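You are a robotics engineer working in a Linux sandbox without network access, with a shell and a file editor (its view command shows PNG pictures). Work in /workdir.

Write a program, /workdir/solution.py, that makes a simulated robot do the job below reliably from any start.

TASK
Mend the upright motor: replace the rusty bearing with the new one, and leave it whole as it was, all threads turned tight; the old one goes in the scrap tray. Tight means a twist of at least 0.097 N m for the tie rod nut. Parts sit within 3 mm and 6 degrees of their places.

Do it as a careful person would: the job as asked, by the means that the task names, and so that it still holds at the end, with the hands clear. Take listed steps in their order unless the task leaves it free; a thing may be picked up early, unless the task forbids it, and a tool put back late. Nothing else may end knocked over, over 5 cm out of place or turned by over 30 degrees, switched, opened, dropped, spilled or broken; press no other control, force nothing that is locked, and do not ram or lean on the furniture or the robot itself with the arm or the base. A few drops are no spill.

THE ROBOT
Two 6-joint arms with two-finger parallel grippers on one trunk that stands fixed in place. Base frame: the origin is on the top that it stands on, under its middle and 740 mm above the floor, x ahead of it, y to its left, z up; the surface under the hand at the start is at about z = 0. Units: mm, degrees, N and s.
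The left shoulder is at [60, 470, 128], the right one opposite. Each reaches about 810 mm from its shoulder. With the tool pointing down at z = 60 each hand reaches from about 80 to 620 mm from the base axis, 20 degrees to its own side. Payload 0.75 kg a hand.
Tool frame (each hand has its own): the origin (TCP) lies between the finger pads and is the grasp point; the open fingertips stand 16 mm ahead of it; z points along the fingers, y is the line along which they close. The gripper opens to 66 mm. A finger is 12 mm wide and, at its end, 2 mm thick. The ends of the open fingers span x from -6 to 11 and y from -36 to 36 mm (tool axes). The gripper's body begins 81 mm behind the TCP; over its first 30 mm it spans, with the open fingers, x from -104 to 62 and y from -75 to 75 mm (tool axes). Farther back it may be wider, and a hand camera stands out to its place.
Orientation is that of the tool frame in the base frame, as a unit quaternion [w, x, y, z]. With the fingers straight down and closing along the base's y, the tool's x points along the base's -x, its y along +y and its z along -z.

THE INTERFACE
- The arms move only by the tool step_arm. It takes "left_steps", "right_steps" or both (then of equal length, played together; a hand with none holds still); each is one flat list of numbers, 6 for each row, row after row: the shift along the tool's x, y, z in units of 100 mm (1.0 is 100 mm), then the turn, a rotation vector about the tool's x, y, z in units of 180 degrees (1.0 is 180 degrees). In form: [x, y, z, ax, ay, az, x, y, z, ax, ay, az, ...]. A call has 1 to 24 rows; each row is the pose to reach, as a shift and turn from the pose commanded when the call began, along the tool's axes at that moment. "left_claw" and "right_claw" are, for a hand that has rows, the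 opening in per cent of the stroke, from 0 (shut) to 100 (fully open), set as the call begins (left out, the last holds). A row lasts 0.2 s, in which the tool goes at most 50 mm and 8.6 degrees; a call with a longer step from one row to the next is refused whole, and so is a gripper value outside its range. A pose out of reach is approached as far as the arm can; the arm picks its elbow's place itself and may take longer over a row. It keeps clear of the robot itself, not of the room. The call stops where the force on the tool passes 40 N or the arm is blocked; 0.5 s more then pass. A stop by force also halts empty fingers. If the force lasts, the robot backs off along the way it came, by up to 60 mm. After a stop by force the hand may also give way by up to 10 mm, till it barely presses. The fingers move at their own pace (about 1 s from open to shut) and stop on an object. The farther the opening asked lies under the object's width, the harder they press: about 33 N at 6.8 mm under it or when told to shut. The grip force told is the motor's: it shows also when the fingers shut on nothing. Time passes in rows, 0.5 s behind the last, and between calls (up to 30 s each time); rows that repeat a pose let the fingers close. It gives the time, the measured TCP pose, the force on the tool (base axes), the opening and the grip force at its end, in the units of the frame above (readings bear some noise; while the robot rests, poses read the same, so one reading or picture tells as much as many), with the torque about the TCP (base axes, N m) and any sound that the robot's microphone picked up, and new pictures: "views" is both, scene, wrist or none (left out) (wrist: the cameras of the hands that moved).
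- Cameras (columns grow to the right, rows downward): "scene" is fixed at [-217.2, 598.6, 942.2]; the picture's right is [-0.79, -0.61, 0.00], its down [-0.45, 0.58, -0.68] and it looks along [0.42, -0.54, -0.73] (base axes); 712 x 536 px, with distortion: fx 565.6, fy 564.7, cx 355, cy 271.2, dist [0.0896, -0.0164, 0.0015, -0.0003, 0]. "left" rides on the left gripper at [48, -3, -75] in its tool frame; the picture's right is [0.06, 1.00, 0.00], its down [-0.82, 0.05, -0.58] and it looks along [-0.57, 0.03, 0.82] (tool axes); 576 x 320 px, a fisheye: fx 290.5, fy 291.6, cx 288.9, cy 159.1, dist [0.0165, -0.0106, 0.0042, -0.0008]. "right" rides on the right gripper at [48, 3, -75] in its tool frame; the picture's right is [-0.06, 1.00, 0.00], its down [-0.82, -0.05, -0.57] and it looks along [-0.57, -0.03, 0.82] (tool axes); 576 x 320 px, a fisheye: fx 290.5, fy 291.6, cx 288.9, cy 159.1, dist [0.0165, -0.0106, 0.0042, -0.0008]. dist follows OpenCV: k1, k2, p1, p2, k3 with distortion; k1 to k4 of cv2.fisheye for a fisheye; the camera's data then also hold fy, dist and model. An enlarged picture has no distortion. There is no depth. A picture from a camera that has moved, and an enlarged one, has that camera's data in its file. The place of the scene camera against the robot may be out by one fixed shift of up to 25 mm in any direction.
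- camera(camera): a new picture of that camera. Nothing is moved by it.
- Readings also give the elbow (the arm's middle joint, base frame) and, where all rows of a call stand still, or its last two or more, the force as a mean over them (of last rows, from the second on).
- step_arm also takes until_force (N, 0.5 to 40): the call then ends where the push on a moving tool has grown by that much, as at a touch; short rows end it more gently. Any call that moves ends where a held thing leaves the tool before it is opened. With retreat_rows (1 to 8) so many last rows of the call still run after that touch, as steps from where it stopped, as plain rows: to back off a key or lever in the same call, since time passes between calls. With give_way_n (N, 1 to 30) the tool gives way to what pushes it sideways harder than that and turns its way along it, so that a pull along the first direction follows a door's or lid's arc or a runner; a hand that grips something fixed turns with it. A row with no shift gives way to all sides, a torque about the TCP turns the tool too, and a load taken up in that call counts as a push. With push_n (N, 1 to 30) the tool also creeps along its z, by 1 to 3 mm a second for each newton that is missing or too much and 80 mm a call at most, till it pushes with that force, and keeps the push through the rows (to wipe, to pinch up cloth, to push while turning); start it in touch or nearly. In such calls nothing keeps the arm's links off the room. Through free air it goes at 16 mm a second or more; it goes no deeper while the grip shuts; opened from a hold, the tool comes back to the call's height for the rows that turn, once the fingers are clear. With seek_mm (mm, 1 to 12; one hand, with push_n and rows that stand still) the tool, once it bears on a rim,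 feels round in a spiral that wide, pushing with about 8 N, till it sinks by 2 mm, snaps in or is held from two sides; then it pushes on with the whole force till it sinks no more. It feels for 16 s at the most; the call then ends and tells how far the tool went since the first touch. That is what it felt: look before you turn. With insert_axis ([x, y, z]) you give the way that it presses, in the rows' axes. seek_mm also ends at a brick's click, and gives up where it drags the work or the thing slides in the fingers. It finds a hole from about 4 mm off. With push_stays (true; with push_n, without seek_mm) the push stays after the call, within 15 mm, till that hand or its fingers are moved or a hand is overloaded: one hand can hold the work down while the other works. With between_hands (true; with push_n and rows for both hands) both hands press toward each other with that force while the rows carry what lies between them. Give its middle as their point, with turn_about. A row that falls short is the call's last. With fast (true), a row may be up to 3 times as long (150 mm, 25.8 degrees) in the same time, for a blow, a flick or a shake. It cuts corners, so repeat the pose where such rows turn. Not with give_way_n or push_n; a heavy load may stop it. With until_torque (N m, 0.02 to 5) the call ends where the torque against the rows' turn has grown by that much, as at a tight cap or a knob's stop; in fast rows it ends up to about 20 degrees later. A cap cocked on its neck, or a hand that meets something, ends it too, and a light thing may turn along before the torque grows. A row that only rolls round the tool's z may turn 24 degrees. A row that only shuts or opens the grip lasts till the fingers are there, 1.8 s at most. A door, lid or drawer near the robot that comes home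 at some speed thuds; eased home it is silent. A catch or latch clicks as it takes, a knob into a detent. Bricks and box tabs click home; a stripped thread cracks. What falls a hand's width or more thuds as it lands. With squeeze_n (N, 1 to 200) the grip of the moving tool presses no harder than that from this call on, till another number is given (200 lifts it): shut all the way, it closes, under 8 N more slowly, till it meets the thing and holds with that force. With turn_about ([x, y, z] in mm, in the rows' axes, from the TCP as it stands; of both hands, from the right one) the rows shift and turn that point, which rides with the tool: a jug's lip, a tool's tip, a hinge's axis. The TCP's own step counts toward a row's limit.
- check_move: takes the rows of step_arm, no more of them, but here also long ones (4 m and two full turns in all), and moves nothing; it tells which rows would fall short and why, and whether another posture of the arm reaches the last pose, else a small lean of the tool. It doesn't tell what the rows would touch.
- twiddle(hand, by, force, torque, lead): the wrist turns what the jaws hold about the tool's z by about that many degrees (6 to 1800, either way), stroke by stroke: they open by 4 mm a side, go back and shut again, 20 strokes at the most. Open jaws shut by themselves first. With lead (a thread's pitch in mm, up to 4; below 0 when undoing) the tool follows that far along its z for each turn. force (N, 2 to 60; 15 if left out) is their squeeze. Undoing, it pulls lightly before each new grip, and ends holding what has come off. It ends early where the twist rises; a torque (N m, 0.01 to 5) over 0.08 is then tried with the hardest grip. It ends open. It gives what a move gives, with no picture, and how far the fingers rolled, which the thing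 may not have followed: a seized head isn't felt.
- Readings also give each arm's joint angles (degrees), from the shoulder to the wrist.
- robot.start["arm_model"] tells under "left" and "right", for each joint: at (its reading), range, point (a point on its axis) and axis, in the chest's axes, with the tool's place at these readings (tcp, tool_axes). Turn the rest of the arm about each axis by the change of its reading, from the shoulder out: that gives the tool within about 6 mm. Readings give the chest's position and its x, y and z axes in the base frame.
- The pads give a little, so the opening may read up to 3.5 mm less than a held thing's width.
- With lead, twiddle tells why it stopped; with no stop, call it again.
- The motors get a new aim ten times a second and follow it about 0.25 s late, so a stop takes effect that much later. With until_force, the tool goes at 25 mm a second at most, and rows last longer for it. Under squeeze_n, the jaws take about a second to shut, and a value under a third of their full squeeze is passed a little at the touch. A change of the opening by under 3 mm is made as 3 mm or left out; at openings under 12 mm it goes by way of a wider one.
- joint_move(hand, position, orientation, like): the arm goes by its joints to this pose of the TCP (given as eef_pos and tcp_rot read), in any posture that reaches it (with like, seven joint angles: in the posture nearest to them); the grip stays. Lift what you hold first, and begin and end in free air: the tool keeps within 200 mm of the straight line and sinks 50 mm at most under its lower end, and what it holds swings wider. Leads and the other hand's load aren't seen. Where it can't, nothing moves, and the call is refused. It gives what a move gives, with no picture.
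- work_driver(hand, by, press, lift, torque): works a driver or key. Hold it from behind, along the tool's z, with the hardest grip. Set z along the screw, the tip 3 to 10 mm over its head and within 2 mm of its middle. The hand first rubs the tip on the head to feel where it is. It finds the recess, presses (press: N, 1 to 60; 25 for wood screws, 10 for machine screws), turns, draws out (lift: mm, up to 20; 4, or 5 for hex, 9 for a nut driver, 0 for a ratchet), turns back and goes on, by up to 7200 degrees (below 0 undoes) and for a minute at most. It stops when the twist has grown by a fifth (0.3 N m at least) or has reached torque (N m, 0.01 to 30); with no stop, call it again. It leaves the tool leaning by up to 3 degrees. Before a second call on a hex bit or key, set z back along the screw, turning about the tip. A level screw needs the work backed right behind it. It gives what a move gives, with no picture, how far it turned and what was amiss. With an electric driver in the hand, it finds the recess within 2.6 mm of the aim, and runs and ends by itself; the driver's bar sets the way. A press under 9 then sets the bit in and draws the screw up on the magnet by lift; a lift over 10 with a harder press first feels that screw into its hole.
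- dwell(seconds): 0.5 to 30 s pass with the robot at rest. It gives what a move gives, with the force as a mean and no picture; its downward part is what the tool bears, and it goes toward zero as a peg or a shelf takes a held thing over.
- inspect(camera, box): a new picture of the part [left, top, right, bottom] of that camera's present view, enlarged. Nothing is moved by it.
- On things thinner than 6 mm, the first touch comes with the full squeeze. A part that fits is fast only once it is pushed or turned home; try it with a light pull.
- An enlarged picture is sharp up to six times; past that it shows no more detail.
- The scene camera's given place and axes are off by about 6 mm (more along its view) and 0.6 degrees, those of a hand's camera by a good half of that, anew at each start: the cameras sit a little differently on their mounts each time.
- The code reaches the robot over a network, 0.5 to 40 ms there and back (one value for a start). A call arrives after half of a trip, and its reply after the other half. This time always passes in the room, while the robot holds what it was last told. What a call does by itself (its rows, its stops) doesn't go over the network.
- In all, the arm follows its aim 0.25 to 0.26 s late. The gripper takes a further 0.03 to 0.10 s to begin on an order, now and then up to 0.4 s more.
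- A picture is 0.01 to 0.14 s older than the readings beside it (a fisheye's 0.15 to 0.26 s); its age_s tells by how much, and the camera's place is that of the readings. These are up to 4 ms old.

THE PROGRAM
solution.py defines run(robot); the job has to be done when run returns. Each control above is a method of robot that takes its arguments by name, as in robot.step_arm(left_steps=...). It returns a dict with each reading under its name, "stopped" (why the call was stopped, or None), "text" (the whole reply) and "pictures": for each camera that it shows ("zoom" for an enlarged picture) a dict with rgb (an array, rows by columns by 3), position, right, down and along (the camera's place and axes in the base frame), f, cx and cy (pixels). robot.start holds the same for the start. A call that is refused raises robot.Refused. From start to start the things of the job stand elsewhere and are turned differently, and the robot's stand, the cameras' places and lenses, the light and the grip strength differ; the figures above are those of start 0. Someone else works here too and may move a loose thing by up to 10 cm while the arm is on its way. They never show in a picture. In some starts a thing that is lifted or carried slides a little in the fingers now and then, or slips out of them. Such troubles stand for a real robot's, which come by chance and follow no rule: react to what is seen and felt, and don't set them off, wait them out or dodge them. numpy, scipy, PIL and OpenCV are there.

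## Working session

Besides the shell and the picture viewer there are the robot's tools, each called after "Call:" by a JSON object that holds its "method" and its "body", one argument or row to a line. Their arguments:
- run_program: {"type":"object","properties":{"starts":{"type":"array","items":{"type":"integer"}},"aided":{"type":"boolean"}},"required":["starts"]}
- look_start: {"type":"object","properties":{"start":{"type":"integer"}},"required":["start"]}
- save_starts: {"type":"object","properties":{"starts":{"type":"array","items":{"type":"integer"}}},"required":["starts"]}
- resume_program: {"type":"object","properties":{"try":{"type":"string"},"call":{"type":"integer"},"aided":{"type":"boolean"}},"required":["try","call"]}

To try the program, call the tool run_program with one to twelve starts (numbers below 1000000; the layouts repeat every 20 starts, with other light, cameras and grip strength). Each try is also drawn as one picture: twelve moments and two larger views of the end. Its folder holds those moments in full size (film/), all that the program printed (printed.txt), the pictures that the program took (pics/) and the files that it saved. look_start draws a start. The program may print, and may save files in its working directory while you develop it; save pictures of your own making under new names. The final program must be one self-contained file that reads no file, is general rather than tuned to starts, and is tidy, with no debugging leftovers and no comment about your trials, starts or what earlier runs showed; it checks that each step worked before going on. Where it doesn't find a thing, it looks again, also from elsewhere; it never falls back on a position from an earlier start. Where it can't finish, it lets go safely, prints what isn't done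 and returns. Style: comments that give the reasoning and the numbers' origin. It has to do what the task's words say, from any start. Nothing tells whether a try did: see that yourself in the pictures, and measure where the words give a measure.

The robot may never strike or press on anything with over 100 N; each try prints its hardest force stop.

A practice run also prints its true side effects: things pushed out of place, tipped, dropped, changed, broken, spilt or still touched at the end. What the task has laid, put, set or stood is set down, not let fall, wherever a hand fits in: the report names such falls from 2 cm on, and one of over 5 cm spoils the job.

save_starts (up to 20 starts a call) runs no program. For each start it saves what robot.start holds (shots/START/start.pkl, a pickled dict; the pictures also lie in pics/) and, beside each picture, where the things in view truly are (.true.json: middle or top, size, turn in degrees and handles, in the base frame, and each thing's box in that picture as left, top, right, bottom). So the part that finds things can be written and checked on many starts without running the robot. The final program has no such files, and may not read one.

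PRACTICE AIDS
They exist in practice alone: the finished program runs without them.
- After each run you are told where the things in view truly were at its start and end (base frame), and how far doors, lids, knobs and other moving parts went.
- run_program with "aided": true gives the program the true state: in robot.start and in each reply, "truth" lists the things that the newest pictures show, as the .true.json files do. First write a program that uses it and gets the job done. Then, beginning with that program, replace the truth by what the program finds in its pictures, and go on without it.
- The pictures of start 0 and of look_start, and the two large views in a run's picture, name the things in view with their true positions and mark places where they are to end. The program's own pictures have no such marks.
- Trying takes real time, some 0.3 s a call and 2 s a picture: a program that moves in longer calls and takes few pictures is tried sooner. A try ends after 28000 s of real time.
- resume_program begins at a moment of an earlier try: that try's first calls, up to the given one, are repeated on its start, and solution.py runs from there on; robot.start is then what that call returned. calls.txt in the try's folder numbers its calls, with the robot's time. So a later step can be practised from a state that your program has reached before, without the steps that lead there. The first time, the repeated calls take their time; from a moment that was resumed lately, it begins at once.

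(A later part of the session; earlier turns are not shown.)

```bash
cd /workdir; sed -n '/==== STEP 7/,$p' runs/031_start0/log.txt | cut -c1-250 | head -60; echo ......; sed -n '/==== STEP 7/,$p' runs/031_start8/log.txt | cut -c1-250 | head -50
```

```text
==== STEP 7 put the rusty bearing in the scrap tray #336 wall 915 18:22:25
> find(scrap tray)  #336
> find(rusty bearing)  #336
> find(scrap tray)  #336
> take(rusty bearing, [<[ 208.3 -156.3    4. ] y0.0 t0.0>..24])  #336
 > find(rusty bearing)  #336
  travel(left, <[285.  437.1 310. ] y180.0 t0.0>) -> None q[  8.4 -22.3  96.4  -1.1 105.7   7.2] lag[-0.21 -0.18 -0.78  0.17 -0.22  0.6 ] F[-4.  1. -6.] w65.6 tip[286.4 437.5 294.2] (1c 0.0s)
 travel(right, <[200.9  86.9 198.8] y-75.3 t16.0>) -> None q[ 72.   38.1  38.5  10.1  88.3 -27. ] lag[ 0.45 -0.55  0.41  0.02 -0.95 -0.24] F[1. 1. 3.] w51.8 tip[202.9  88.  188.4] (3c 0.1s)
  fix(right) -> fit(0.61/501 <[198.8  99.4  -0. ] y-0.4 t0.4> d[-0.6  0.8  0.3 -0.2 -0.3 -0.1]) v080 trim[ 0.02 -0.44 -0.09  0.16  0.11  0.08] (2c 0.3s)
  match(., [197.6  99.3 135. ], [0.30..5], None) -> fit(0.51/119 <[197.4  99.1 135.8] y0.0 t0.6> d[-0.2 -0.2  0.8  0.6  0.1  0. ]) rusty bearing v081 (0c 0.2s)
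 check(right, rusty bearing) -> True <[197.4  99.1 135.8] y-0.3 t0.0> (3c 0.5s)
 fix(right) -> fit(0.56/384 <[197.1  99.8  -0.3] y-0.2 t0.5> d[ 0.3 -1.1 -0.9  0.4  0.2  0.1]) v082 trim[ 0.    0.16  0.13 -0.24 -0.05 -0.  ] (2c 0.3s)
 settle(<[197.5  98.7 156.4] y-75.3 t16.0>) -> True gap[ 0.16 -0.09 -0.23  0.13 -0.3   0.38] (7c 0.0s)
 > lift(right, rusty bearing)  #353
   CALL 354 step_arm {} -> heard: pop
  shift([ 0.   0.  27.2]) -> None q[ 73.   40.3  37.2   9.9  86.4 -26.3] lag[ 0.09 -0.94 -0.52  0.13 -0.24  0.24] F[-2. -8. -3.] w33.6 tip[196.6 102.2 175.6] foot<[197.7  98.6 172.9] y-0.1 t0.8> (1c 0.0s)
  check_hold(right) -> None v083 0.36 held [ 4.45 -0.03 17.72] [ 13.9  11.2 104.2] d[-0.2  0.1 -0.1  0.3  0.7  0. ] q[ 73.1  40.3  37.2   9.9  86.4 -26.3] lag[ 0.07 -0.95 -0.51  0.13 -0.23  0.24] F[0] w33.6 tip[196.5 102.3 175.6] foot<[197.5  98.7 17
< take -> right  (20c 1.7s)
> find(scrap tray)  #356
> carry(right, [<[ 208.3 -156.3    4. ] y0.0 t0.0>..24], 70)  #356
! carry: no hand gets at [ 208. -156.    4.]
TROUBLE no hand gets at [ 208. -156.    4.]
   TRUE ribbed end shield [192.0, 301.0, 14.0] [156.0, 112.0, 28.0] yaw -134.0 tilt 0
   TRUE new bearing [27.0, -95.0, 6.0] [35.0, 35.0, 11.0] yaw -101.0 tilt 0
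   TRUE tie rod nut [212.0, 422.0, 6.0] [15.0, 13.0, 11.0] yaw -45.0 tilt 0
   TRUE tie rod nut [207.0, 477.0, 6.0] [15.0, 13.0, 11.0] yaw 105.0 tilt 0
   TRUE rusty bearing [200.0, 99.0, 178.0] [35.0, 35.0, 11.0] yaw -90.0 tilt 1
   TRUE scrap tray None [128.0, 88.0] yaw -52.0 tilt None
   TRUE scrap tray [213.0, -157.0, 16.0] [140.0, 100.0, 32.0] yaw -52.0 tilt 0
   TRUE leaflet [567.0, 304.0, 133.0] [420.0, 193.0, 265.0] yaw -88.0 tilt 0
> recover()  #357
 > free_spot(rusty bearing, [198.2  98.1 218.5], [[0, right, <[ 4.5 -0.  17.7] y-75.6 t15.5>]])  #358
 ! free_spot: there is no free place for the rusty bearing
! recover: there is no free place for the rusty bearing
> find(scrap tray)  #358
> find(rusty bearing)  #358
 travel(right, <[201.7  66.  218.5] y105.0 t15.0>) -> None q[ 72.   34.3  43.1   9.6  88.8 152.2] lag[-0.35 -2.21 -0.18 -0.03 -0.15  0.24] F[ 5. 16.  3.] w33.6 tip[198.6  70.8 197.7] foot<[197.3  75.4 197.1] y-177.6 t30.2> (2c 0.1s)
  fix(right) -> fit(0.47/309 <[195.4  99.1  -0.8] y-0.2 t0.6> d[ 0.9 -0.6 -0.8  0.1  0.6  0.1]) v084 trim[-0.04  0.06  0.66  0.06 -0.45 -0.01] (2c 0.4s)
  match(., [197.6  99.3 135. ], [0.30..5], None) -> fit(0.35/69 <[197.9  99.1 118. ] y-0.0 t0.4> d[  0.3  -0.1 -17.   -0.1   0.3  -0. ]) rusty bearing v085 (0c 0.2s)
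 check(right, rusty bearing) -> False None (3c 0.6s)
 > search(rusty bearing)  #363
   travel(right, <[ 285.  -437.1  310. ] y180.0 t0.0>) -> None q[  7.8 -22.7  97.1   1.5 103.8  12.2] lag[-0.41 -0.02 -1.14  0.05  0.21 -0.36] F[-4.  1. -5.] w65.6 tip[ 285.2 -437.5  293.4] foot<[ 280.7 -437.6  291.7] y-104.3 t15.3> (2c 0.1s)
  travel(left, <[233.4 103.9 243.4] y-165.0 t15.0>) -> None q[57.8 12.  72.4 13.5 99.7 74.3] lag[ 0.13 -1.83  0.75 -0.06 -0.68 -0.71] F[ 6. -9.  4.] w65.6 tip[230.  102.6 230.5] (4c 0.2s)
  > spot(left, rusty bearing)  #367
   candidates(., [-50, -520], [520, 520]) -> [[189.6 101.2   0. ]..38] [190. 101.] [188.  59.] [ 278. -198.] [144. 253.] [197. 256.] v086 (0c 0.1s)
   match(., [500.2 208.9   0. ], [2..5]) -> fit(0.09/21 <[497.4 204.3  -4. ] y0.0 t0.8> d[-2.6 -4.6 -4.  -0.2  0.8  0. ]) rusty bearing v087 (0c 0.2s)
   match(., [501.4 296.4   0. ], [2..5]) -> fit(0.07/16 <[500.6 295.5  -1.5] y-0.0 t0.2> d[-0.8 -0.9 -1.5  0.2  0.1 -0. ]) rusty bearing v088 (0c 0.2s)
   match(., [165.5 229.2   0. ], [2..5]) -> fit(0.04/9 <[168.1 233.3   1.2] y-0.1 t0.3> d[ 2.6  4.2  1.2 -0.1  0.3 -0. ]) rusty bearing v089 (0c 0.2s)
  > spot(scene, rusty bearing)  #372
   candidates(., [-50, -520], [520, 520]) -> [[124.9 173.4   0. ]..89] [125. 173.] [177. 339.] [253. -42.] [262. -12.] [164. 274.] v090 (0c 0.1s)
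   match(., [ 445.7 -191.7    0. ], [2..5]) -> fit(0.09/21 <[ 451.4 -194.8    6.9] y0.1 t0.2> d[ 5.7 -3.1  6.9  0.2  0.   0. ]) rusty bearing v091 (0c 0.2s)
   match(., [414.  -57.3   0. ], [2..5]) -> fit(0.10/25 <[415.7 -53.9  -0.5] y0.1 t0.5> d[ 1.7  3.5 -0.5 -0.5 -0.2 -0. ]) rusty bearing v092 (0c 0.2s)
   match(., [440.6 -97.9   0. ], [2..5]) -> fit(0.05/13 <[433.9 -97.6  -4.6] y0.0 t0.5> d[-6.7  0.3 -4.6 -0.5 -0.1  0. ]) rusty bearing v093 (0c 0.2s)
   match(., [462.1 215.2   0. ], [2..5]) -> fit(0.07/16 <[462.9 212.3   1.8] y-0.1 t0.1> d[ 0.7 -2.9  1.8 -0.  -0.1  0. ]) rusty bearing v094 (0c 0.2s)
  travel(left, <[157.7 196.7 214.2] y120.0 t15.0>) -> None q[68.7 -3.2 98.2  1.5 99.6  8. ] lag[ 0.25 -0.33 -0.21 -0.09  0.1  -0.41] F[ 2. -3.  3.] w65.6 tip[155.8 201.1 196.2] (1c 0.0s)
  > spot(left, rusty bearing)  #378
   candidates(., [-50, -520], [520, 520]) -> [[230.2 -91.5   0. ]..44] [230. -92.] [247. -14.] [242. -53.] [127. 173.] [271. 172.] v095 (0c 0.1s)
   match(., [ -37.3 -350.1    0. ], [2..5]) -> fit(0.24/23 <[ -33.6 -352.     1.6] y-0.1 t0.2> d[ 3.7 -1.9  1.6  0.1 -0.2 -0. ]) rusty bearing v096 (0c 0.2s)
  travel(left, <[148.9 227.8 189.5] y60.0 t5.0>) -> None q[ 72.7 -16.3 114.7  -4.6  84.7 -47.5] lag[ 0.33 -0.03  0.   -0.06 -0.15  0.09] F[ 1. -2.  3.] w65.6 tip[149.8 229.7 173.7] (1c 0.0s)
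  > spot(left, rusty bearing)  #382
......
==== STEP 7 put the rusty bearing in the scrap tray #314 wall 877 18:21:01
> find(scrap tray)  #314
> find(rusty bearing)  #314
> find(scrap tray)  #314
> take(rusty bearing, [<[ 226.2 -142.6    4. ] y0.0 t0.0>..24])  #314
 > find(rusty bearing)  #314
  travel(left, <[285.  437.1 310. ] y180.0 t0.0>) -> None q[  8.7 -22.3  97.   -0.6 107.7  14.2] lag[-0.51 -0.21 -1.18  0.11  0.12  0.29] F[-6.  0. -3.] w65.4 tip[286.5 436.4 292. ] (1c 0.0s)
 travel(right, <[213.5  82.1 197.2] y105.2 t16.0>) -> None q[ 72.   37.8  40.9   8.4  89.2 146.8] lag[ 0.43 -0.34 -0.53  0.04  0.18 -0.27] F[-0.  1.  4.] w51.9 tip[212.8  85.1 183.6] (3c 0.1s)
  fix(right) -> fit(0.54/475 <[208.4  99.6  -0.5] y0.1 t0.1> d[-0.5 -0.2 -0.5 -0.1 -0.1 -0.1]) v067 trim[-0.05  0.26  0.29  0.04 -0.09 -0.04] (2c 0.3s)
  match(., [208.6 100.1 135. ], [0.30..5], None) -> fit(0.58/119 <[209.   99.9 135.5] y0.0 t0.3> d[ 0.4 -0.2  0.5  0.2  0.3 -0. ]) rusty bearing v068 (0c 0.2s)
 check(right, rusty bearing) -> True <[209.   99.9 135.5] y0.2 t0.0> (3c 0.5s)
 fix(right) -> fit(0.56/427 <[209.1  99.8  -0.1] y0.1 t0.1> d[ 0.8 -0.2 -0.1 -0.   0.1 -0.1]) v069 trim[-0.5   0.34  0.23  0.07 -0.11  0.01] (2c 0.3s)
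 settle(<[210.6  94.  154.4] y105.2 t16.0>) -> True gap[-0.42 -0.32 -1.27 -0.04  0.15  0.04] (0c 0.0s)
 > lift(right, rusty bearing)  #324
   CALL 325 step_arm {} -> heard: pop
  shift([ 0.   0.  27.5]) -> None q[ 72.9  41.3  39.2   8.   88.7 146.5] lag[ 0.46 -0.84 -1.12  0.1  -0.    0.48] F[ -4. -14.  -5.] w33.6 tip[208.6  96.1 159. ] foot<[207.7  99.1 158.1] y0.8 t0.3> (1c 0.0s)
  check_hold(right) -> None v070 0.43 held [ 2.79  0.18 18.  ] [  9.  -14.1 -74.6] d[ 0.1  0.2 -0.1  0.1 -1.3  0. ] q[ 72.9  41.3  39.1   8.   88.7 146.5] lag[ 0.45 -0.87 -1.02  0.11 -0.05  0.47] F[0] w33.6 tip[208.6  96.2 159.2] foot<[207.9  99.4 15
< take -> right  (13c 1.7s)
> find(scrap tray)  #327
> carry(right, [<[ 226.2 -142.6    4. ] y0.0 t0.0>..24], 70)  #327
! carry: no hand gets at [ 226. -143.    4.]
TROUBLE no hand gets at [ 226. -143.    4.]
   TRUE ribbed end shield [182.0, 300.0, 14.0] [156.0, 112.0, 28.0] yaw -150.0 tilt 0
   TRUE new bearing [69.0, -78.0, 6.0] [35.0, 35.0, 11.0] yaw -169.0 tilt 0
   TRUE tie rod nut [203.0, 421.0, 6.0] [15.0, 13.0, 11.0] yaw 15.0 tilt 0
   TRUE tie rod nut [193.0, 496.0, 7.0] [15.0, 13.0, 11.0] yaw 51.0 tilt 90
   TRUE rusty bearing [199.0, 99.0, 163.0] [35.0, 35.0, 11.0] yaw -90.0 tilt 1
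   TRUE scrap tray None [128.0, 88.0] yaw -97.0 tilt None
   TRUE leaflet [444.0, 422.0, 133.0] [420.0, 193.0, 265.0] yaw -76.0 tilt 0
   TRUE scrap tray [219.0, -143.0, 16.0] [140.0, 100.0, 32.0] yaw -97.0 tilt 0
> recover()  #328
 > free_spot(rusty bearing, [210.   92.1 199.7], [[0, right, <[ 2.8  0.2 18. ] y104.2 t15.6>]])  #329
 ! free_spot: there is no free place for the rusty bearing
! recover: there is no free place for the rusty bearing
> find(scrap tray)  #329
> find(rusty bearing)  #329
  travel(right, <[ 285.  -437.1  310. ] y180.0 t0.0>) -> None q[  9.1 -22.6  97.1  -0.4 107.6   8.3] lag[-0.4  -0.23 -0.76 -0.05  0.05 -0.83] F[-4. -0. -4.] w65.7 tip[ 286.8 -435.3  294.5] foot<[ 284.  -435.1  292.5] y75.4 t15.1> (2c 0.1s)
 travel(left, <[236.7 103.8 221.1] y-165.0 t15.0>) -> None q[57.4 11.9 77.  14.  97.8 79.1] lag[-0.02 -1.79  0.3  -0.18 -0.29 -0.43] F[ 4. -7.  3.] w65.4 tip[233.4 102.4 207.3] (4c 0.2s)
  fix(left) -> fit(0.47/513 <[208.6  99.8  -0.6] y0.2 t0.1> d[-0.7 -0.6 -0.6  0.1 -0.1 -0. ]) v071 trim[ 0.5   0.61  0.68 -0.11  0.1   0.05] (2c 0.4s)
  match(., [208.6 100.1 135. ], [0.30..5], None) -> fit(0.26/54 <[208.6 100.9 117.7] y-0.0 t0.5> d[ -0.1   0.9 -17.3  -0.5  -0.1   0. ]) rusty bearing v072 (0c 0.2s)
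 check(left, rusty bearing) -> False None (3c 0.6s)
 > search(rusty bearing)  #336
  travel(left, <[210.7 222.6 211.5] y90.0 t15.0>) -> None q[ 63.2  -4.2  99.8  -7.2 100.3 -20.9] lag[ 0.24 -0.61 -0.02 -0.03 -0.13  0.03] F[ 0. -2.  2.] w65.4 tip[211.6 227.5 194.5] (1c 0.0s)
  > spot(left, rusty bearing)  #337
   candidates(., [-50, -520], [520, 520]) -> [[138.9 241.9   0. ]..46] [139. 242.] [ 82. -74.] [207. -13.] [206. 102.] [280. 173.] v073 (0c 0.1s)
   match(., [138.9 241.9   0. ], [2..5]) -> fit(0.23/53 <[137.4 241.4  -5.9] y0.2 t1.8> d[-1.3 -0.6 -5.9  1.   1.6  0. ]) rusty bearing v074 (0c 0.2s)
  > spot(scene, rusty bearing)  #340
   candidates(., [-50, -520], [520, 520]) -> [[ 75.5 -80.1   0. ]..74] [ 75. -80.] [278. 298.] [280. 224.] [135.  25.] [188. 190.] v075 (0c 0.1s)
   match(., [142.7 250.7   0. ], [2..5]) -> fit(0.23/56 <[142.8 249.1  -1.7] y-0.1 t2.2> d[ 0.2 -1.9 -1.7  2.1  0.3 -0. ]) rusty bearing v076 (0c 0.2s)
   match(., [ 302.4 -141.     0. ], [2..5]) -> fit(0.08/19 <[ 301.5 -141.8   -1.4] y-0.0 t0.3> d[-0.9 -0.9 -1.4 -0.3  0.2 -0. ]) rusty bearing v077 (0c 0.2s)
```

```bash
cd /workdir; sed -n '/==== STEP 6/,$p' runs/031_start3/log.txt | cut -c1-250 | head -50; echo ......; sed -n '/==== STEP 9/,$p' runs/031_start9/log.txt | cut -c1-250 | head -70
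```

```text
==== STEP 6 take the end shield off #270 wall 751 18:18:57
> find(end shield)  #270
> free_spot(end shield, [146.9  45.4 125. ], [[0.29, left, <[-1.5  0.  33. ] y180.0 t12.0>], [0.37, right, <[-1.5  0.  33. ] y180.0 t12.0>]])  #270
   travel(right, <[ 285.  -437.2  310. ] y180.0 t0.0>) -> None q[  7.5 -20.4  94.9   4.1 106.1  14. ] lag[-0.3  -0.29 -0.56  0.07 -0.06  0.42] F[-0.  1. -1.] w66.0 tip[ 287.2 -436.7  294.8] (2c 0.1s)
  travel(left, <[ 91.3 352.1 181.8] y120.0 t15.0>) -> None q[ 70.6 -35.3 132.   -0.8  98.7   9.3] lag[ 0.28  0.14 -0.09 -0.13 -0.13 -0.45] F[ 1. -0.  3.] w66.0 tip[ 89.7 355.7 165.9] (3c 0.1s)
 bare(left, [150. 260.   0.], 96.00) -> True v060 (5c 0.2s)
< free_spot -> [<[150. 260.   0.] y0.0 t0.0>..24]  (5c 1.3s)
> take(end shield, [<[150. 260.   0.] y0.0 t0.0>..24])  #275
 > find(end shield)  #275
 travel(left, <[161.7  45.2 201.6] y179.4 t12.0>) -> None q[71.8 17.7 72.2  7.6 94.5 69.5] lag[ 0.24 -0.23 -1.34  0.21  0.08  0.47] F[-1.  9. -4.] w66.0 tip[158.6  46.8 187.4] (1c 0.0s)
  fix(left) -> fit(0.54/284 <[148.   45.3   0. ] y-0.7 t0.3> d[-0.3  0.6 -0.  -0.1 -0.3 -0.1]) v061 trim[-0.16 -0.09 -0.05 -0.01  0.28  0.07] (2c 0.3s)
  match(., [146.9  45.4 125. ], [0.30..5], -0.61) -> fit(0.55/247 <[146.9  45.5 125. ] y-0.6 t0.1> d[0.  0.  0.  0.1 0.1 0. ]) end shield v062 (0c 0.2s)
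 check(left, end shield) -> True <[146.9  45.5 125. ] y-0.6 t0.0> (3c 0.5s)
 fix(left) -> fit(0.53/218 <[146.   45.8  -0.2] y-0.6 t0.4> d[ 0.6 -0.4 -0.1  0.2  0.4  0. ]) v063 trim[-0.23  0.04  0.19 -0.18 -0.07  0.03] (2c 0.4s)
 settle(<[152.3  45.4 157.6] y179.4 t12.0>) -> True gap[ 0.67  0.47 -0.1   0.51  0.52  0.97] (1c 0.0s)
 > lift(left, end shield)  #284
  shift([ 0.  0. 40.]) -> None q[73.3 17.9 75.3  7.2 92.4 69.9] lag[ 0.19 -1.04 -1.65  0.18  0.53  0.05] F[-1.  4. -6.] w46.6 tip[147.3  48.2 169.9] foot<[146.   49.  153.1] y-1.1 t1.6> (1c 0.0s)
  check_hold(left) -> None v064 0.61 held [-1.84 -0.08 32.5 ] [ -0.1 -11.4  -0.5] d[-0.2 -0.6  0.5 -0.1 -0.1  0.1] q[73.3 17.8 75.3  7.2 92.4 69.9] lag[ 0.17 -1.03 -1.63  0.23  0.53  0.04] F[0] w46.6 tip[147.3  48.1 170.1] foot<[145.8  48.4 153.6] y-
< take -> left  (12c 1.2s)
> carry(left, [<[150. 260.   0.] y0.0 t0.0>..24], 30)  #287
   CALL 288 step_arm {} -> stopped in row 5 (left hand): the held thing left the tool; the commanded pose is now the measured one
 ! travel: the left arm was stopped: stopped in row 5 (left hand): the held thing left the tool; the commanded pose is now the measured one
! carry: the left arm was stopped: stopped in row 5 (left hand): the held thing left the tool; the commanded pose is now the measured one
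TROUBLE the left arm was stopped: stopped in row 5 (left hand): the held thing left the tool; the commanded pose is now the measured one
   TRUE ribbed end shield [143.0, 51.0, 159.0] [156.0, 112.0, 28.0] yaw -93.0 tilt 19
   TRUE new bearing [132.0, -89.0, 6.0] [35.0, 35.0, 11.0] yaw -54.0 tilt 0
   TRUE tie rod nut [209.0, 385.0, 6.0] [15.0, 13.0, 11.0] yaw 16.0 tilt 0
   TRUE tie rod nut [216.0, -114.0, 6.0] [15.0, 13.0, 11.0] yaw -30.0 tilt 0
   TRUE scrap tray None [128.0, 88.0] yaw -90.0 tilt None
   TRUE scrap tray [200.0, -250.0, 16.0] [140.0, 100.0, 32.0] yaw -90.0 tilt 0
   TRUE leaflet [481.0, 256.0, 133.0] [420.0, 193.0, 265.0] yaw -93.0 tilt 0
> recover()  #289
> find(end shield)  #291
 > search(end shield)  #291
  travel(left, <[179.6 204.4 216.5] y75.0 t15.0>) -> None q[ 72.   -4.7  99.5 -11.8  98.2 -35.5] lag[-0.32 -0.39  0.04 -0.04 -0.14  0.15] F[-0. -3.  2.] w66.0 tip[178.7 207.2 200.3] (2c 0.0s)
  > spot(left, end shield)  #293
   candidates(., [-50, -520], [520, 520]) -> [[129.3  47.4   0. ], [458.5 248.1   0. ], [ 6.2 42.   0. ]] [129.  47.] [458. 248.] [ 6. 42.] v065 (0c 0.0s)
   match(., [458.5 248.1   0. ], [5..5]) -> fit(0.13/64 <[463.3 252.1  -2.5] y0.6 t2.3> d[ 5.2  4.3 -2.6 -1.5  1.7  0.6]) end shield v066 (0c 1.0s)
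  > spot(scene, end shield)  #296
   candidates(., [-50, -520], [520, 520]) -> [[ 113.3 -102.5    0. ]..13] [ 113. -102.] [228. 141.] [354. 430.] [ 172. -231.] [119.  90.] v067 (0c 0.1s)
   match(., [ 113.3 -102.5    0. ], [5..5]) -> fit(0.07/37 <[110.3 -98.2  -0.3] y47.4 t1.4> d[-3.   4.  -0.3  1.5 -0.   2.5]) end shield v068 (0c 1.0s)
   match(., [354.1 430.1   0. ], [5..5]) -> fit(0.10/53 <[352.9 421.7  -2.4] y101.4 t3.7> d[-2.1 -8.5 -2.4  0.5 -3.7 -3.5]) end shield v069 (0c 1.0s)
   match(., [ 172.1 -231.     0. ], [5..5]) -> fit(0.08/43 <[ 171.  -233.     0.1] y-3.2 t4.6> d[-2.3 -1.9  0.1 -0.4 -4.6 -3.2]) end shield v070 (0c 1.0s)
   match(., [445.1 151.7   0. ], [5..5]) -> fit(0.16/83 <[434.9 149.6   1.1] y130.1 t3.7> d[-10.6  -2.9   1.    3.3  -1.8  10. ]) end shield v071 (0c 1.0s)
  travel(left, <[159.7 199.2 216.5] y120.0 t15.0>) -> None q[ 68.5  -3.7  98.5  -1.6 100.6   6.5] lag[-0.31 -0.18 -1.13  0.26  0.3   0.45] F[-2.  6. -3.] w66.0 tip[158.7 204.2 200.1] (1c 0.0s)
  > spot(left, end shield)  #302
   candidates(., [-50, -520], [520, 520]) -> [[150.7  50.1   0. ], [437.1 424.7   0. ], [ -33.9 -335.3    0. ]] [151.  50.] [437. 425.] [ -34. -335.] v072 (0c 0.0s)
   match(., [437.1 424.7   0. ], [5..5]) -> fit(0.15/76 <[445.7 430.1  -2.7] y107.8 t1.9> d[ 8.3  5.  -2.7  1.4 -1.3  2.7]) end shield v073 (0c 1.0s)
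   match(., [ -33.9 -335.3    0. ], [5..5]) -> fit(0.18/16 <[ -32.8 -335.    -0.5] y102.1 t1.1> d[ 1.   0.5 -0.5 -0.9 -0.4 -2.8]) end shield v074 (0c 0.7s)
  travel(left, <[152.3 227.7 191.6] y60.0 t5.0>) -> None q[ 72.  -16.2 114.4  -7.3  85.4 -49. ] lag[ 0.34 -0.01  0.03 -0.06 -0.1   0.15] F[ 0. -1.  2.] w66.0 tip[154.7 229.  176.7] (1c 0.0s)
......
==== STEP 9 put the end shield on #437 wall 1242 18:27:09
> take(end shield, [<[177.8  93.3 125. ] y-3.8 t0.0>])  #437
 > find(end shield)  #437
  travel(left, <[285.  437.2 310. ] y180.0 t0.0>) -> None q[  3.6 -22.5  96.5   1.8 107.3   7. ] lag[-0.31  0.15 -1.06 -0.01 -0.18 -0.16] F[-4. -0. -3.] w65.7 tip[284.3 437.2 293.9] (3c 0.1s)
 travel(right, <[  62.6 -246.1   75.9] y-135.2 t16.0>) -> None q[ 72.   -5.5 129.4   6.7  70.4  24.1] lag[ 0.14 -0.92 -0.07  0.47  0.64 -0.03] F[-0.  1.  2.] w65.7 tip[  62.1 -247.4   56.9] (5c 0.1s)
  match(., [  49.4 -259.1    0.2], [3..5], 104.76) -> fit(0.61/260 <[  50.1 -260.2   -0.2] y104.7 t0.0> d[ 0.7 -1.  -0.4 -0.   0.  -0. ]) end shield v107 (0c 0.2s)
 check(right, end shield) -> True <[  50.1 -260.2    0. ] y104.7 t0.0> (2c 0.2s)
 settle(<[  54.5 -255.8   32.4] y-135.3 t16.0>) -> True gap[-0.1  -0.61  0.56 -0.02 -0.37 -0.92] (1c 0.0s)
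 > lift(right, end shield)  #447
  shift([ 0.  0. 25.]) -> None q[ 73.   -4.6 134.2   7.6  66.5  24. ] lag[ 0.41 -1.83 -0.78  0.19  0.8   0.41] F[ 1. -0. -7.] w46.5 tip[  49.1 -263.4   34.8] foot<[  47.8 -265.3   18.9] y104.9 t1.5> (1c 0.0s)
  check_hold(right) -> None v108 0.55 held [-2.54 -0.25 32.04] [  8.6 -14.6 -59.3] d[ 0.1 -0.1  0.4  0.  -0.1  0. ] q[ 73.   -4.8 134.2   7.6  66.5  24. ] lag[ 0.41 -1.71 -0.77  0.27  0.73  0.44] F[0] w46.5 tip[  49.4 -263.5   35.4] foot<[  47.9 -265
< take -> right  (13c 0.6s)
> insert(right)  #450
 > carry(right, [<[177.8  93.3 125. ] y-3.8 t0.0>], 39.00)  #450
   CALL 451 step_arm {} -> stopped in row 5 (right hand): the held thing left the tool; the commanded pose is now the measured one
  ! travel: the right arm was stopped: stopped in row 5 (right hand): the held thing left the tool; the commanded pose is now the measured one
 ! carry: the right arm was stopped: stopped in row 5 (right hand): the held thing left the tool; the commanded pose is now the measured one
! insert: the right arm was stopped: stopped in row 5 (right hand): the held thing left the tool; the commanded pose is now the measured one
TROUBLE the right arm was stopped: stopped in row 5 (right hand): the held thing left the tool; the commanded pose is now the measured one
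   TRUE ribbed end shield [95.0, -273.0, 14.0] [156.0, 112.0, 28.0] yaw 23.0 tilt 0
   TRUE new bearing [200.0, 100.0, 141.0] [35.0, 35.0, 11.0] yaw -81.0 tilt 0
   TRUE tie rod nut [161.0, 265.0, 6.0] [15.0, 13.0, 11.0] yaw 34.0 tilt 0
   TRUE rusty bearing [227.0, -130.0, 10.0] [35.0, 35.0, 11.0] yaw 138.0 tilt 0
   TRUE scrap tray None [128.0, 88.0] yaw 70.0 tilt None
   TRUE scrap tray [225.0, -129.0, 16.0] [140.0, 100.0, 32.0] yaw 70.0 tilt 0
   TRUE leaflet [393.0, 489.0, 133.0] [420.0, 193.0, 265.0] yaw -95.0 tilt 0
> recover()  #452
> take(end shield, [<[177.8  93.3 125. ] y-3.8 t0.0>])  #454
 > find(end shield)  #454
  > search(end shield)  #454
   travel(right, <[ 112.9 -368.3  213.9] y-60.0 t15.0>) -> None q[ 62.8 -37.6 126.5 -13.2  97.5 -58.1] lag[-0.92 -0.34 -0.08 -0.05 -0.29 -1.04] F[-0.  3.  2.] w65.9 tip[ 113.4 -372.   199.4] (2c 0.0s)
   > spot(right, end shield)  #456
    candidates(., [-50, -520], [520, 520]) -> [[  49.  -273.8    0. ]..4] [  49. -274.] [ 164. -175.] [  52. -389.] [105. -57.] v109 (0c 0.0s)
    match(., [  49.  -273.8    0. ], [5..5]) -> fit(0.64/359 <[  47.7 -271.9   -0.9] y109.0 t0.0> d[-1.3  1.9 -0.9 -0.   0.   4. ]) end shield v110 (0c 1.0s)
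   < spot -> fit(0.64/359 <[  47.7 -271.9   -0.9] y109.0 t0.0> d[-1.3  1.9 -0.9 -0.   0.   4. ])  (3c 1.1s)
  < search -> [right, fit(0.64/359 <[  47.7 -271.9   -0.9] y109.0 t0.0> d[-1.3  1.9 -0.9 -0.   0.   4. ])]  (5c 1.1s)
! take: no hand gets at [  48. -272.    0.]
TROUBLE no hand gets at [  48. -272.    0.]
   TRUE ribbed end shield [95.0, -273.0, 14.0] [156.0, 112.0, 28.0] yaw 23.0 tilt 0
   TRUE new bearing [200.0, 100.0, 141.0] [35.0, 35.0, 11.0] yaw -81.0 tilt 0
   TRUE tie rod nut [161.0, 265.0, 6.0] [15.0, 13.0, 11.0] yaw 34.0 tilt 0
   TRUE rusty bearing [227.0, -130.0, 10.0] [35.0, 35.0, 11.0] yaw 138.0 tilt 0
   TRUE scrap tray None [128.0, 88.0] yaw 70.0 tilt None
   TRUE leaflet [393.0, 489.0, 133.0] [420.0, 193.0, 265.0] yaw -95.0 tilt 0
   TRUE scrap tray [225.0, -129.0, 16.0] [140.0, 100.0, 32.0] yaw 70.0 tilt 0
> recover()  #460
> take(end shield, [<[177.8  93.3 125. ] y-3.8 t0.0>])  #462
 > find(end shield)  #462
! take: no hand gets at [  48. -272.    0.]
TROUBLE no hand gets at [  48. -272.    0.]
   TRUE ribbed end shield [95.0, -273.0, 14.0] [156.0, 112.0, 28.0] yaw 23.0 tilt 0
   TRUE new bearing [200.0, 100.0, 141.0] [35.0, 35.0, 11.0] yaw -81.0 tilt 0
   TRUE tie rod nut [161.0, 265.0, 6.0] [15.0, 13.0, 11.0] yaw 34.0 tilt 0
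   TRUE rusty bearing [227.0, -130.0, 10.0] [35.0, 35.0, 11.0] yaw 138.0 tilt 0
   TRUE scrap tray None [128.0, 88.0] yaw 70.0 tilt None
   TRUE leaflet [393.0, 489.0, 133.0] [420.0, 193.0, 265.0] yaw -95.0 tilt 0
   TRUE scrap tray [225.0, -129.0, 16.0] [140.0, 100.0, 32.0] yaw 70.0 tilt 0
```

View /workdir/runs/031_start3/film.png

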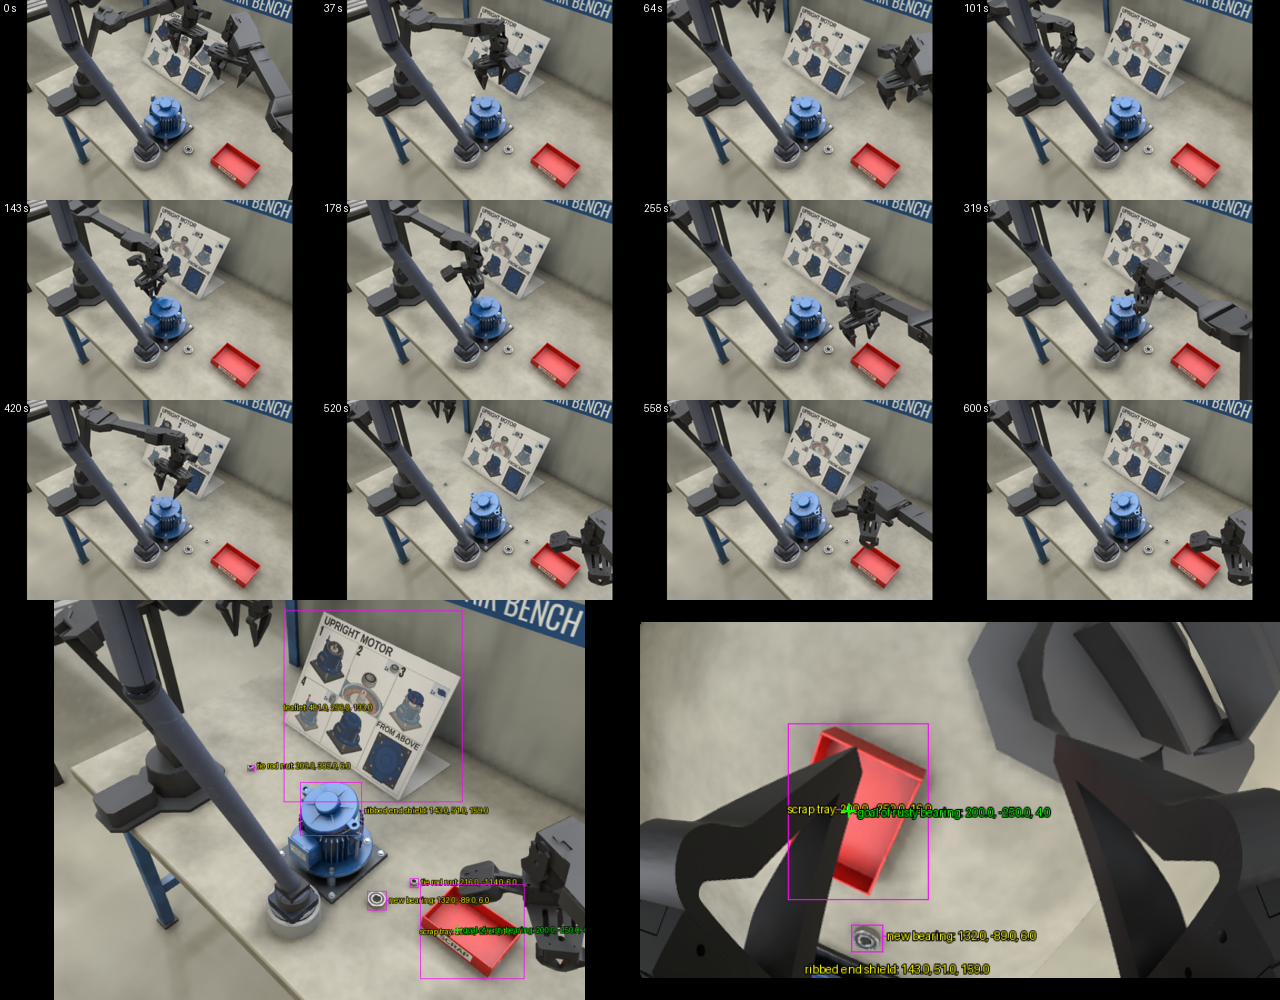

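```bash
cd /workdir; sed -n '1,/==== STEP 1 /p' runs/031_start9/log.txt | cut -c1-230; grep -h "< learn" runs/031_start*/log.txt | cut -c1-200
```

```text
==== STEP 0 find the motor #0 wall 0 18:06:27
travel(left, <[285.  437.2 310. ] y180.0 t0.0>) -> None q[  7.9 -23.2  97.2   0.2 106.    8.1] lag[ 0.14 -0.53 -0.28 -0.2   0.01 -0.14] F[ 5. -0.  3.] w65.9 tip[282.8 438.5 294.4] (2c 0.0s)
calibrate() -> None 0.80 [ 44.7   -4.52 -66.06] (2c 0.2s)
travel(right, <[ 285. -437.  310.] y180.0 t0.0>) -> None q[  8.3 -22.8  96.7  -0.1 106.2   8.3] lag[-0.24 -0.91  0.18  0.12 -0.23 -0.32] F[3. 2. 4.] w65.9 tip[ 284.3 -437.8  295.2] (2c 0.1s)
calibrate() -> None 0.86 [ 48.79   5.54 -69.88] (2c 0.2s)
> search(motor)  #8
 > spot(scene, motor)  #8
  candidates(., [-50, -520], [520, 520]) -> [[86.1 51.   0. ]..7] [86. 51.] [  10. -351.] [362. 482.] [338.  74.] [ 40. 307.] v001 (0c 0.0s)
  match(., [86.1 51.   0. ], [7.50..5]) -> fit(0.08/115 <[81.4 56.6 25.4] y36.8 t5.0> d[-7.6 11.7 25.1 -4.7 -1.8  6.8]) motor v002 (0c 2.6s)
  match(., [   9.8 -350.7    0. ], [7.50..5]) -> fit(0.08/115 <[  29.4 -361.6    6.5] y11.3 t8.7> d[10.3 -4.   5.6 -4.9 -7.2 -4. ]) motor v003 (0c 2.7s)
  match(., [361.6 482.5   0. ], [7.50..5]) -> fit(0.13/174 <[357.5 478.2   0.9] y150.5 t8.5> d[ 7.1 -2.8  0.  -1.   8.4  0.8]) motor v004 (0c 2.6s)
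  match(., [338.4  74.2   0. ], [7.50..5]) -> fit(0.06/77 <[323.  100.   24.9] y29.5 t6.4> d[-7.2 23.5 24.4  1.7  6.2 -0.7]) motor v005 (0c 2.7s)
 travel(right, <[ 164.4 -197.4  213.9] y-120.0 t15.0>) -> None q[ 67.7  -2.4  97.6   2.1 100.3   7.8] lag[ 0.01 -0.78 -0.03 -0.15 -0.19 -0.43] F[2. 5. 2.] w65.9 tip[ 162.  -200.3  195. ] (1c 0.0s)
 > spot(right, motor)  #14
  candidates(., [-50, -520], [520, 520]) -> [[ 185.7 -171.4    0. ]] [ 186. -171.] v006 (0c 0.0s)
  match(., [ 185.7 -171.4    0. ], [7.50..5]) -> fit(0.09/81 <[ 191.7 -129.4   -4.3] y20.3 t8.7> d[-0.  32.2 -5.1  7.1 -4.9  5.7]) motor v007 (0c 2.8s)
 travel(right, <[184.9 -62.2 189.7] y-105.0 t5.0>) -> None q[72.8 15.6 75.3 -0.2 93.2 -1.9] lag[ 0.26 -0.17 -0.38 -0.02 -0.13 -0.17] F[0. 1. 1.] w65.9 tip[185.5 -66.2 180.8] (1c 0.0s)
 > spot(right, motor)  #18
  candidates(., [-50, -520], [520, 520]) -> [[212.2  97.4   0. ], [192.3 -98.4   0. ]] [212.  97.] [192. -98.] v008 (0c 0.0s)
  match(., [212.2  97.4   0. ], [7.50..5]) -> fit(0.56/595 <[212.2 100.3   2.2] y-3.8 t0.6> d[-0.5  2.2  2.2  0.5 -0.3 -3.8]) motor v009 (0c 2.5s)
 < spot -> fit(0.56/595 <[212.2 100.3   2.2] y-3.8 t0.6> d[-0.5  2.2  2.2  0.5 -0.3 -3.8])  (3c 2.5s)
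< search -> [right, fit(0.56/595 <[212.2 100.3   2.2] y-3.8 t0.6> d[-0.5  2.2  2.2  0.5 -0.3 -3.8])]  (13c 16.2s)
> learn(left)  #21
  travel(right, <[ 285. -437.  310.] y180.0 t0.0>) -> None q[  8.9 -22.2  96.4  -0.1 105.7   8.6] lag[-0.74 -0.14 -0.65  0.08  0.06 -0.76] F[-1.  1. -0.] w65.9 tip[ 288.2 -434.5  294.6] (2c 0.1s)
 travel(left, <[301.1 129.8 295.4] y15.0 t15.0>) -> None q[  61.6   10.4   65.1  -14.9  100.9 -106.6] lag[ 0.23 -1.47 -0.07  0.05 -0.4   0.29] F[ 6. -8.  4.] w65.9 tip[305.1 131.1 278.9] (4c 0.1s)
 > spot(left, motor, [212.2 100.3   0. ])  #25
  candidates(., [ 82.2 -29.7], [342.2 230.3]) -> [[191.8 106.4   0. ]] [192. 106.] v010 (0c 0.0s)
  match(., [191.8 106.4   0. ], [7.50..5]) -> fit(0.65/880 <[187.5 106.8   2.2] y-0.2 t2.4> d[-1.1 -0.   2.1  0.3  2.3 -0.2]) motor v011 (0c 2.6s)
 < spot -> fit(0.65/880 <[187.5 106.8   2.2] y-0.2 t2.4> d[-1.1 -0.   2.1  0.3  2.3 -0.2])  (3c 2.6s)
 fix(left, 3.00, 1.20) -> fit(0.53/716 <[212.6 101.6   0.4] y-3.8 t0.2> d[0.6 0.3 0.4 0.2 0.  0. ]) v012 trim[ 0.06 -0.07  0.04  0.02  0.01 -0.  ] (1c 0.3s)
 travel(left, <[141.  110.2 237.8] y180.0 t15.0>) -> None q[69.5  4.6 83.6 15.2 99.2 74. ] lag[ 0.16 -1.3  -0.05  0.21 -0.17 -0.39] F[ 3. -8.  3.] w65.9 tip[138.1 110.  222.3] (2c 0.1s)
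 fix(left, 3.00, 1.20) -> fit(0.59/551 <[204.6  84.6   0.4] y-3.2 t2.1> d[ -0.7 -10.3   0.3  -2.1   0.1   0.6]) v013 trim[ 0.27  0.59  0.19 -0.01  0.01  0.02] (2c 0.3s)
 travel(left, <[239.7  71.6 237.8] y-15.0 t15.0>) -> None q[  66.8    9.2   77.8  -10.5   85.6 -124.3] lag[-0.07 -0.22 -1.34 -0.2   0.29 -0.37] F[-4.  6. -3.] w65.9 tip[243.3  69.4 221.5] (2c 0.1s)
 fix(left, 3.00, 1.20) -> fit(0.54/640 <[178.   92.4  -0.4] y-3.9 t0.1> d[-0.6 -0.1 -0.3 -0.1 -0.  -0. ]) v014 trim[ 0.21 -0.02  0.16  0.06  0.    0.02] (2c 0.3s)
 travel(left, <[227.4 135.7 237.8] y45.0 t15.0>) -> None q[ 66.3   6.9  80.6 -11.7 100.2 -66.8] lag[-0.26 -1.57  0.33 -0.27  0.01  0.41] F[ 3. -8.  3.] w65.9 tip[229.3 136.7 223.2] (1c 0.0s)
 fix(left, 3.00, 1.20) -> fit(0.54/631 <[178.9  92.8   0.2] y-3.8 t0.1> d[-0.2 -0.   0.3 -0.  -0.1  0. ]) v015 trim[ 0.17  0.06 -0.1   0.07  0.08 -0.02] (2c 0.3s)
 travel(left, <[117.1 114.4 237.8] y165.0 t15.0>) -> None q[ 69.8   5.5  83.1  14.5 100.8  59.4] lag[-0.01 -1.63  0.14  0.38 -0.12  0.09] F[ 3. -6.  2.] w65.9 tip[111.8 114.3 219.4] (1c 0.0s)
 fix(left, 3.00, 1.20) -> fit(0.59/612 <[178.3  92.9   0.1] y-3.8 t0.1> d[-0.5 -0.2  0.  -0.  -0.1  0. ]) v016 trim[ 0.31  0.42  0.02 -0.09  0.04  0.05] (2c 0.3s)
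< learn -> None err [ 4.5  -0.16  0.23 -1.81 -1.37  0.85  0.    0.   -0.15] motor <[177.8  93.3   0. ] y-3.8 t0.0> (22c 5.3s)
> learn(right)  #43
  travel(left, <[285.  437.2 310. ] y180.0 t0.0>) -> None q[  3.7 -22.4  96.5   1.9 107.3   7.2] lag[-0.32 -0.3  -0.79 -0.09 -0.19 -0.18] F[-4. -0. -5.] w65.9 tip[285.6 437.2 293.8] (2c 0.1s)
 travel(right, <[211.5 -50.  257.2] y-75.0 t5.0>) -> None q[ 68.5  16.   63.1   2.9  97.6 -36.1] lag[ 0.13 -2.11  1.04 -0.05 -1.09 -0.25] F[ 3. 11.  3.] w65.9 tip[213.3 -49.7 242.2] (4c 0.1s)
 > spot(right, motor, [177.8  93.3   0. ])  #47
  candidates(., [ 47.8 -36.7], [307.8 223.3]) -> [[210.5 102.7   0. ]] [210. 103.] v017 (0c 0.0s)
  match(., [210.5 102.7   0. ], [7.50..5]) -> fit(0.62/800 <[209.  103.9   2.4] y-3.8 t0.6> d[-1.1  0.4  2.4  0.6  0.3 -3.8]) motor v018 (0c 2.9s)
 < spot -> fit(0.62/800 <[209.  103.9   2.4] y-3.8 t0.6> d[-1.1  0.4  2.4  0.6  0.3 -3.8])  (3c 2.9s)
 fix(right, 3.00, 1.20) -> fit(0.51/661 <[178.6  93.1  -0.6] y-3.9 t0.1> d[ 0.2  0.1 -0.3 -0.1 -0.1 -0. ]) v019 trim[-0.09 -0.09 -0.06  0.03 -0.03 -0.01] (1c 0.4s)
 travel(right, <[159.4   3.4 206. ] y-105.0 t5.0>) -> None q[74.1 25.8 58.7  0.4 90.7 -1.2] lag[ 0.14 -2.11 -0.11 -0.   -0.27  0.37] F[ 4. 12.  3.] w65.9 tip[160.6   3.6 185.6] (1c 0.0s)
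 fix(right, 3.00, 1.20) -> fit(0.55/599 <[170.5  91.9   0.9] y-3.8 t0.3> d[-6.5 -2.4  0.5  0.2  0.2  0.1]) v020 trim[ 0.87  0.51 -0.33 -0.02 -0.07 -0.02] (2c 0.4s)
 travel(right, <[183.3   1.7 206. ] y-90.0 t5.0>) -> None q[ 71.4  25.7  57.9   2.   90.7 -18.4] lag[-0.14 -0.43 -1.48  0.24  0.4  -0.17] F[-3. -8. -4.] w65.9 tip[184.4   2.8 191.2] (1c 0.0s)
 fix(right, 3.00, 1.20) -> fit(0.54/633 <[177.6  94.6   0.1] y-3.9 t0.1> d[ 0.1  1.4  0.1 -0.   0.1 -0.1]) v021 trim[ 0.25 -0.41 -0.24 -0.01 -0.1   0.02] (2c 0.4s)
 travel(right, <[166.1 115.5 248.3] y105.0 t35.0>) -> None q[ 71.3  33.6  43.1  20.1  73.9 145.7] lag[-0.13 -0.64 -0.58  0.5  -0.34  0.15] F[-3. -9. -2.] w65.9 tip[160.8 123.9 236.4] (2c 0.1s)
 fix(right, 3.00, 1.20) -> fit(0.50/543 <[163.7  90.3   0.8] y-3.3 t1.9> d[-3.7  0.2  0.6 -0.6  1.8  0.6]) v022 trim[-0.69  0.13 -0.3   0.05 -0.07 -0.01] (2c 0.4s)
< learn -> None err [ -4.32   0.41  -0.49  -0.21   0.63  -4.37 -65.11   5.28   0.17] motor <[177.8  93.3   0. ] y-3.8 t0.0> (18c 4.8s)
CHECKPOINT 1 call 62 t 117.3
==== STEP 1 find the scrap tray #62 wall 243 18:10:30
< learn -> None err [-0.16 -0.2   0.15  1.08  0.25  0.67  0.    0.   -0.17] motor <[197.6  99.3   0. ] y-0.3 t0.0> (20c 5.4s)
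< learn -> None err [ 0.13  0.31 -0.29 -1.59  1.64 -4.5  -3.24  1.57  0.21] motor <[197.6  99.3   0. ] y-0.3 t0.0> (15c 3.9s)
< learn -> None err [ 0.31  0.09  0.19 -3.55  0.1   1.51  0.    0.   -0.71] motor <[204.6 106.9   0. ] y0.6 t0.0> (19c 5.4s)
< learn -> None err [ 0.5   0.51 -0.51 -1.73  0.25 -1.75  3.37  7.99  0.05] motor <[204.6 106.9   0. ] y0.6 t0.0> (18c 4.3s)
< learn -> None err [-1.6   0.35 -0.68  2.76 -1.04 -1.98  0.    0.    0.24] motor <[212.4   0.4   0. ] y-0.3 t0.0> (18c 5.6s)
< learn -> None err [ 0.21  0.2   0.11 -0.24  0.82  1.59 16.02  0.64  0.21] motor <[212.4   0.4   0. ] y-0.3 t0.0> (21c 4.6s)
< learn -> None err [-0.13 -0.05 -0.48  1.48 -0.9   1.9   0.    0.   -0.46] motor <[200.7  47.6   0. ] y-0.3 t0.0> (20c 5.3s)
< learn -> None err [-0.38  0.32 -0.15 -0.37 -0.83  2.18 -7.72 -0.65 -0.13] motor <[200.7  47.6   0. ] y-0.3 t0.0> (18c 4.2s)
< learn -> None err [-1.2  -0.25  0.02  2.81 -1.24  0.24  0.    0.   -0.06] motor <[206.2  99.9   0. ] y0.2 t0.0> (19c 5.4s)
< learn -> None err [ 0.26  0.44 -0.17 -2.42  2.55  1.11 11.38  3.24  0.43] motor <[206.2  99.9   0. ] y0.2 t0.0> (15c 3.6s)
< learn -> None err [-0.49 -0.08 -0.35  3.71  0.01  1.53  0.    0.   -0.32] motor <[146.9  45.4   0. ] y-0.6 t0.0> (18c 5.4s)
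< learn -> None err [  0.49   0.24  -0.21  -3.98  -0.44  -6.13 -11.3    0.37   0.35] motor <[146.9  45.4   0. ] y-0.6 t0.0> (14c 3.7s)
< learn -> None err [ 0.94 -0.09  0.1  -0.95 -2.28 -1.18  0.    0.   -0.34] motor <[152.6  49.6   0. ] y-0.6 t0.0> (20c 5.5s)
< learn -> None err [ -1.31  -0.14  -0.05   1.83  -2.2    4.55 -11.4   -0.04   0.42] motor <[152.6  49.6   0. ] y-0.6 t0.0> (15c 3.9s)
< learn -> None err [-1.26 -0.48  0.12  2.61 -0.14  2.82  0.    0.   -0.85] motor <[203.2  99.7   0. ] y0.5 t0.0> (19c 5.4s)
< learn -> None err [ 0.77  0.68 -0.61 -2.25  0.3  -3.23  0.98  1.54 -0.01] motor <[203.2  99.7   0. ] y0.5 t0.0> (18c 4.2s)
< learn -> None err [-3.99 -0.04 -0.24 -0.57  1.41  1.71  0.    0.   -0.9 ] motor <[223.1 112.4   0. ] y4.2 t0.0> (22c 5.6s)
< learn -> None err [ 1.78 -0.05 -0.55  5.42  0.57  1.57 60.3  -0.2   0.08] motor <[223.1 112.4   0. ] y4.2 t0.0> (14c 4.1s)
< learn -> None err [ 0.91  0.33  0.14 -3.42  0.96  2.62  0.    0.   -0.51] motor <[199.1 103.7   0. ] y0.2 t0.0> (20c 5.4s)
< learn -> None err [-0.19  0.16 -0.42  0.73 -0.06  2.93 -2.41  2.95  0.27] motor <[199.1 103.7   0. ] y0.2 t0.0> (15c 3.9s)
< learn -> None err [-0.28  0.02 -0.19  0.59 -1.92 -5.98  0.    0.   -0.42] motor <[208.6 100.1   0. ] y0.2 t0.0> (20c 5.4s)
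< learn -> None err [-0.42 -0.15 -0.34  0.65 -1.03  0.67  4.37 -0.53  0.28] motor <[208.6 100.1   0. ] y0.2 t0.0> (15c 3.8s)
< learn -> None err [ 4.5  -0.16  0.23 -1.81 -1.37  0.85  0.    0.   -0.15] motor <[177.8  93.3   0. ] y-3.8 t0.0> (22c 5.3s)
< learn -> None err [ -4.32   0.41  -0.49  -0.21   0.63  -4.37 -65.11   5.28   0.17] motor <[177.8  93.3   0. ] y-3.8 t0.0> (18c 4.8s)
```

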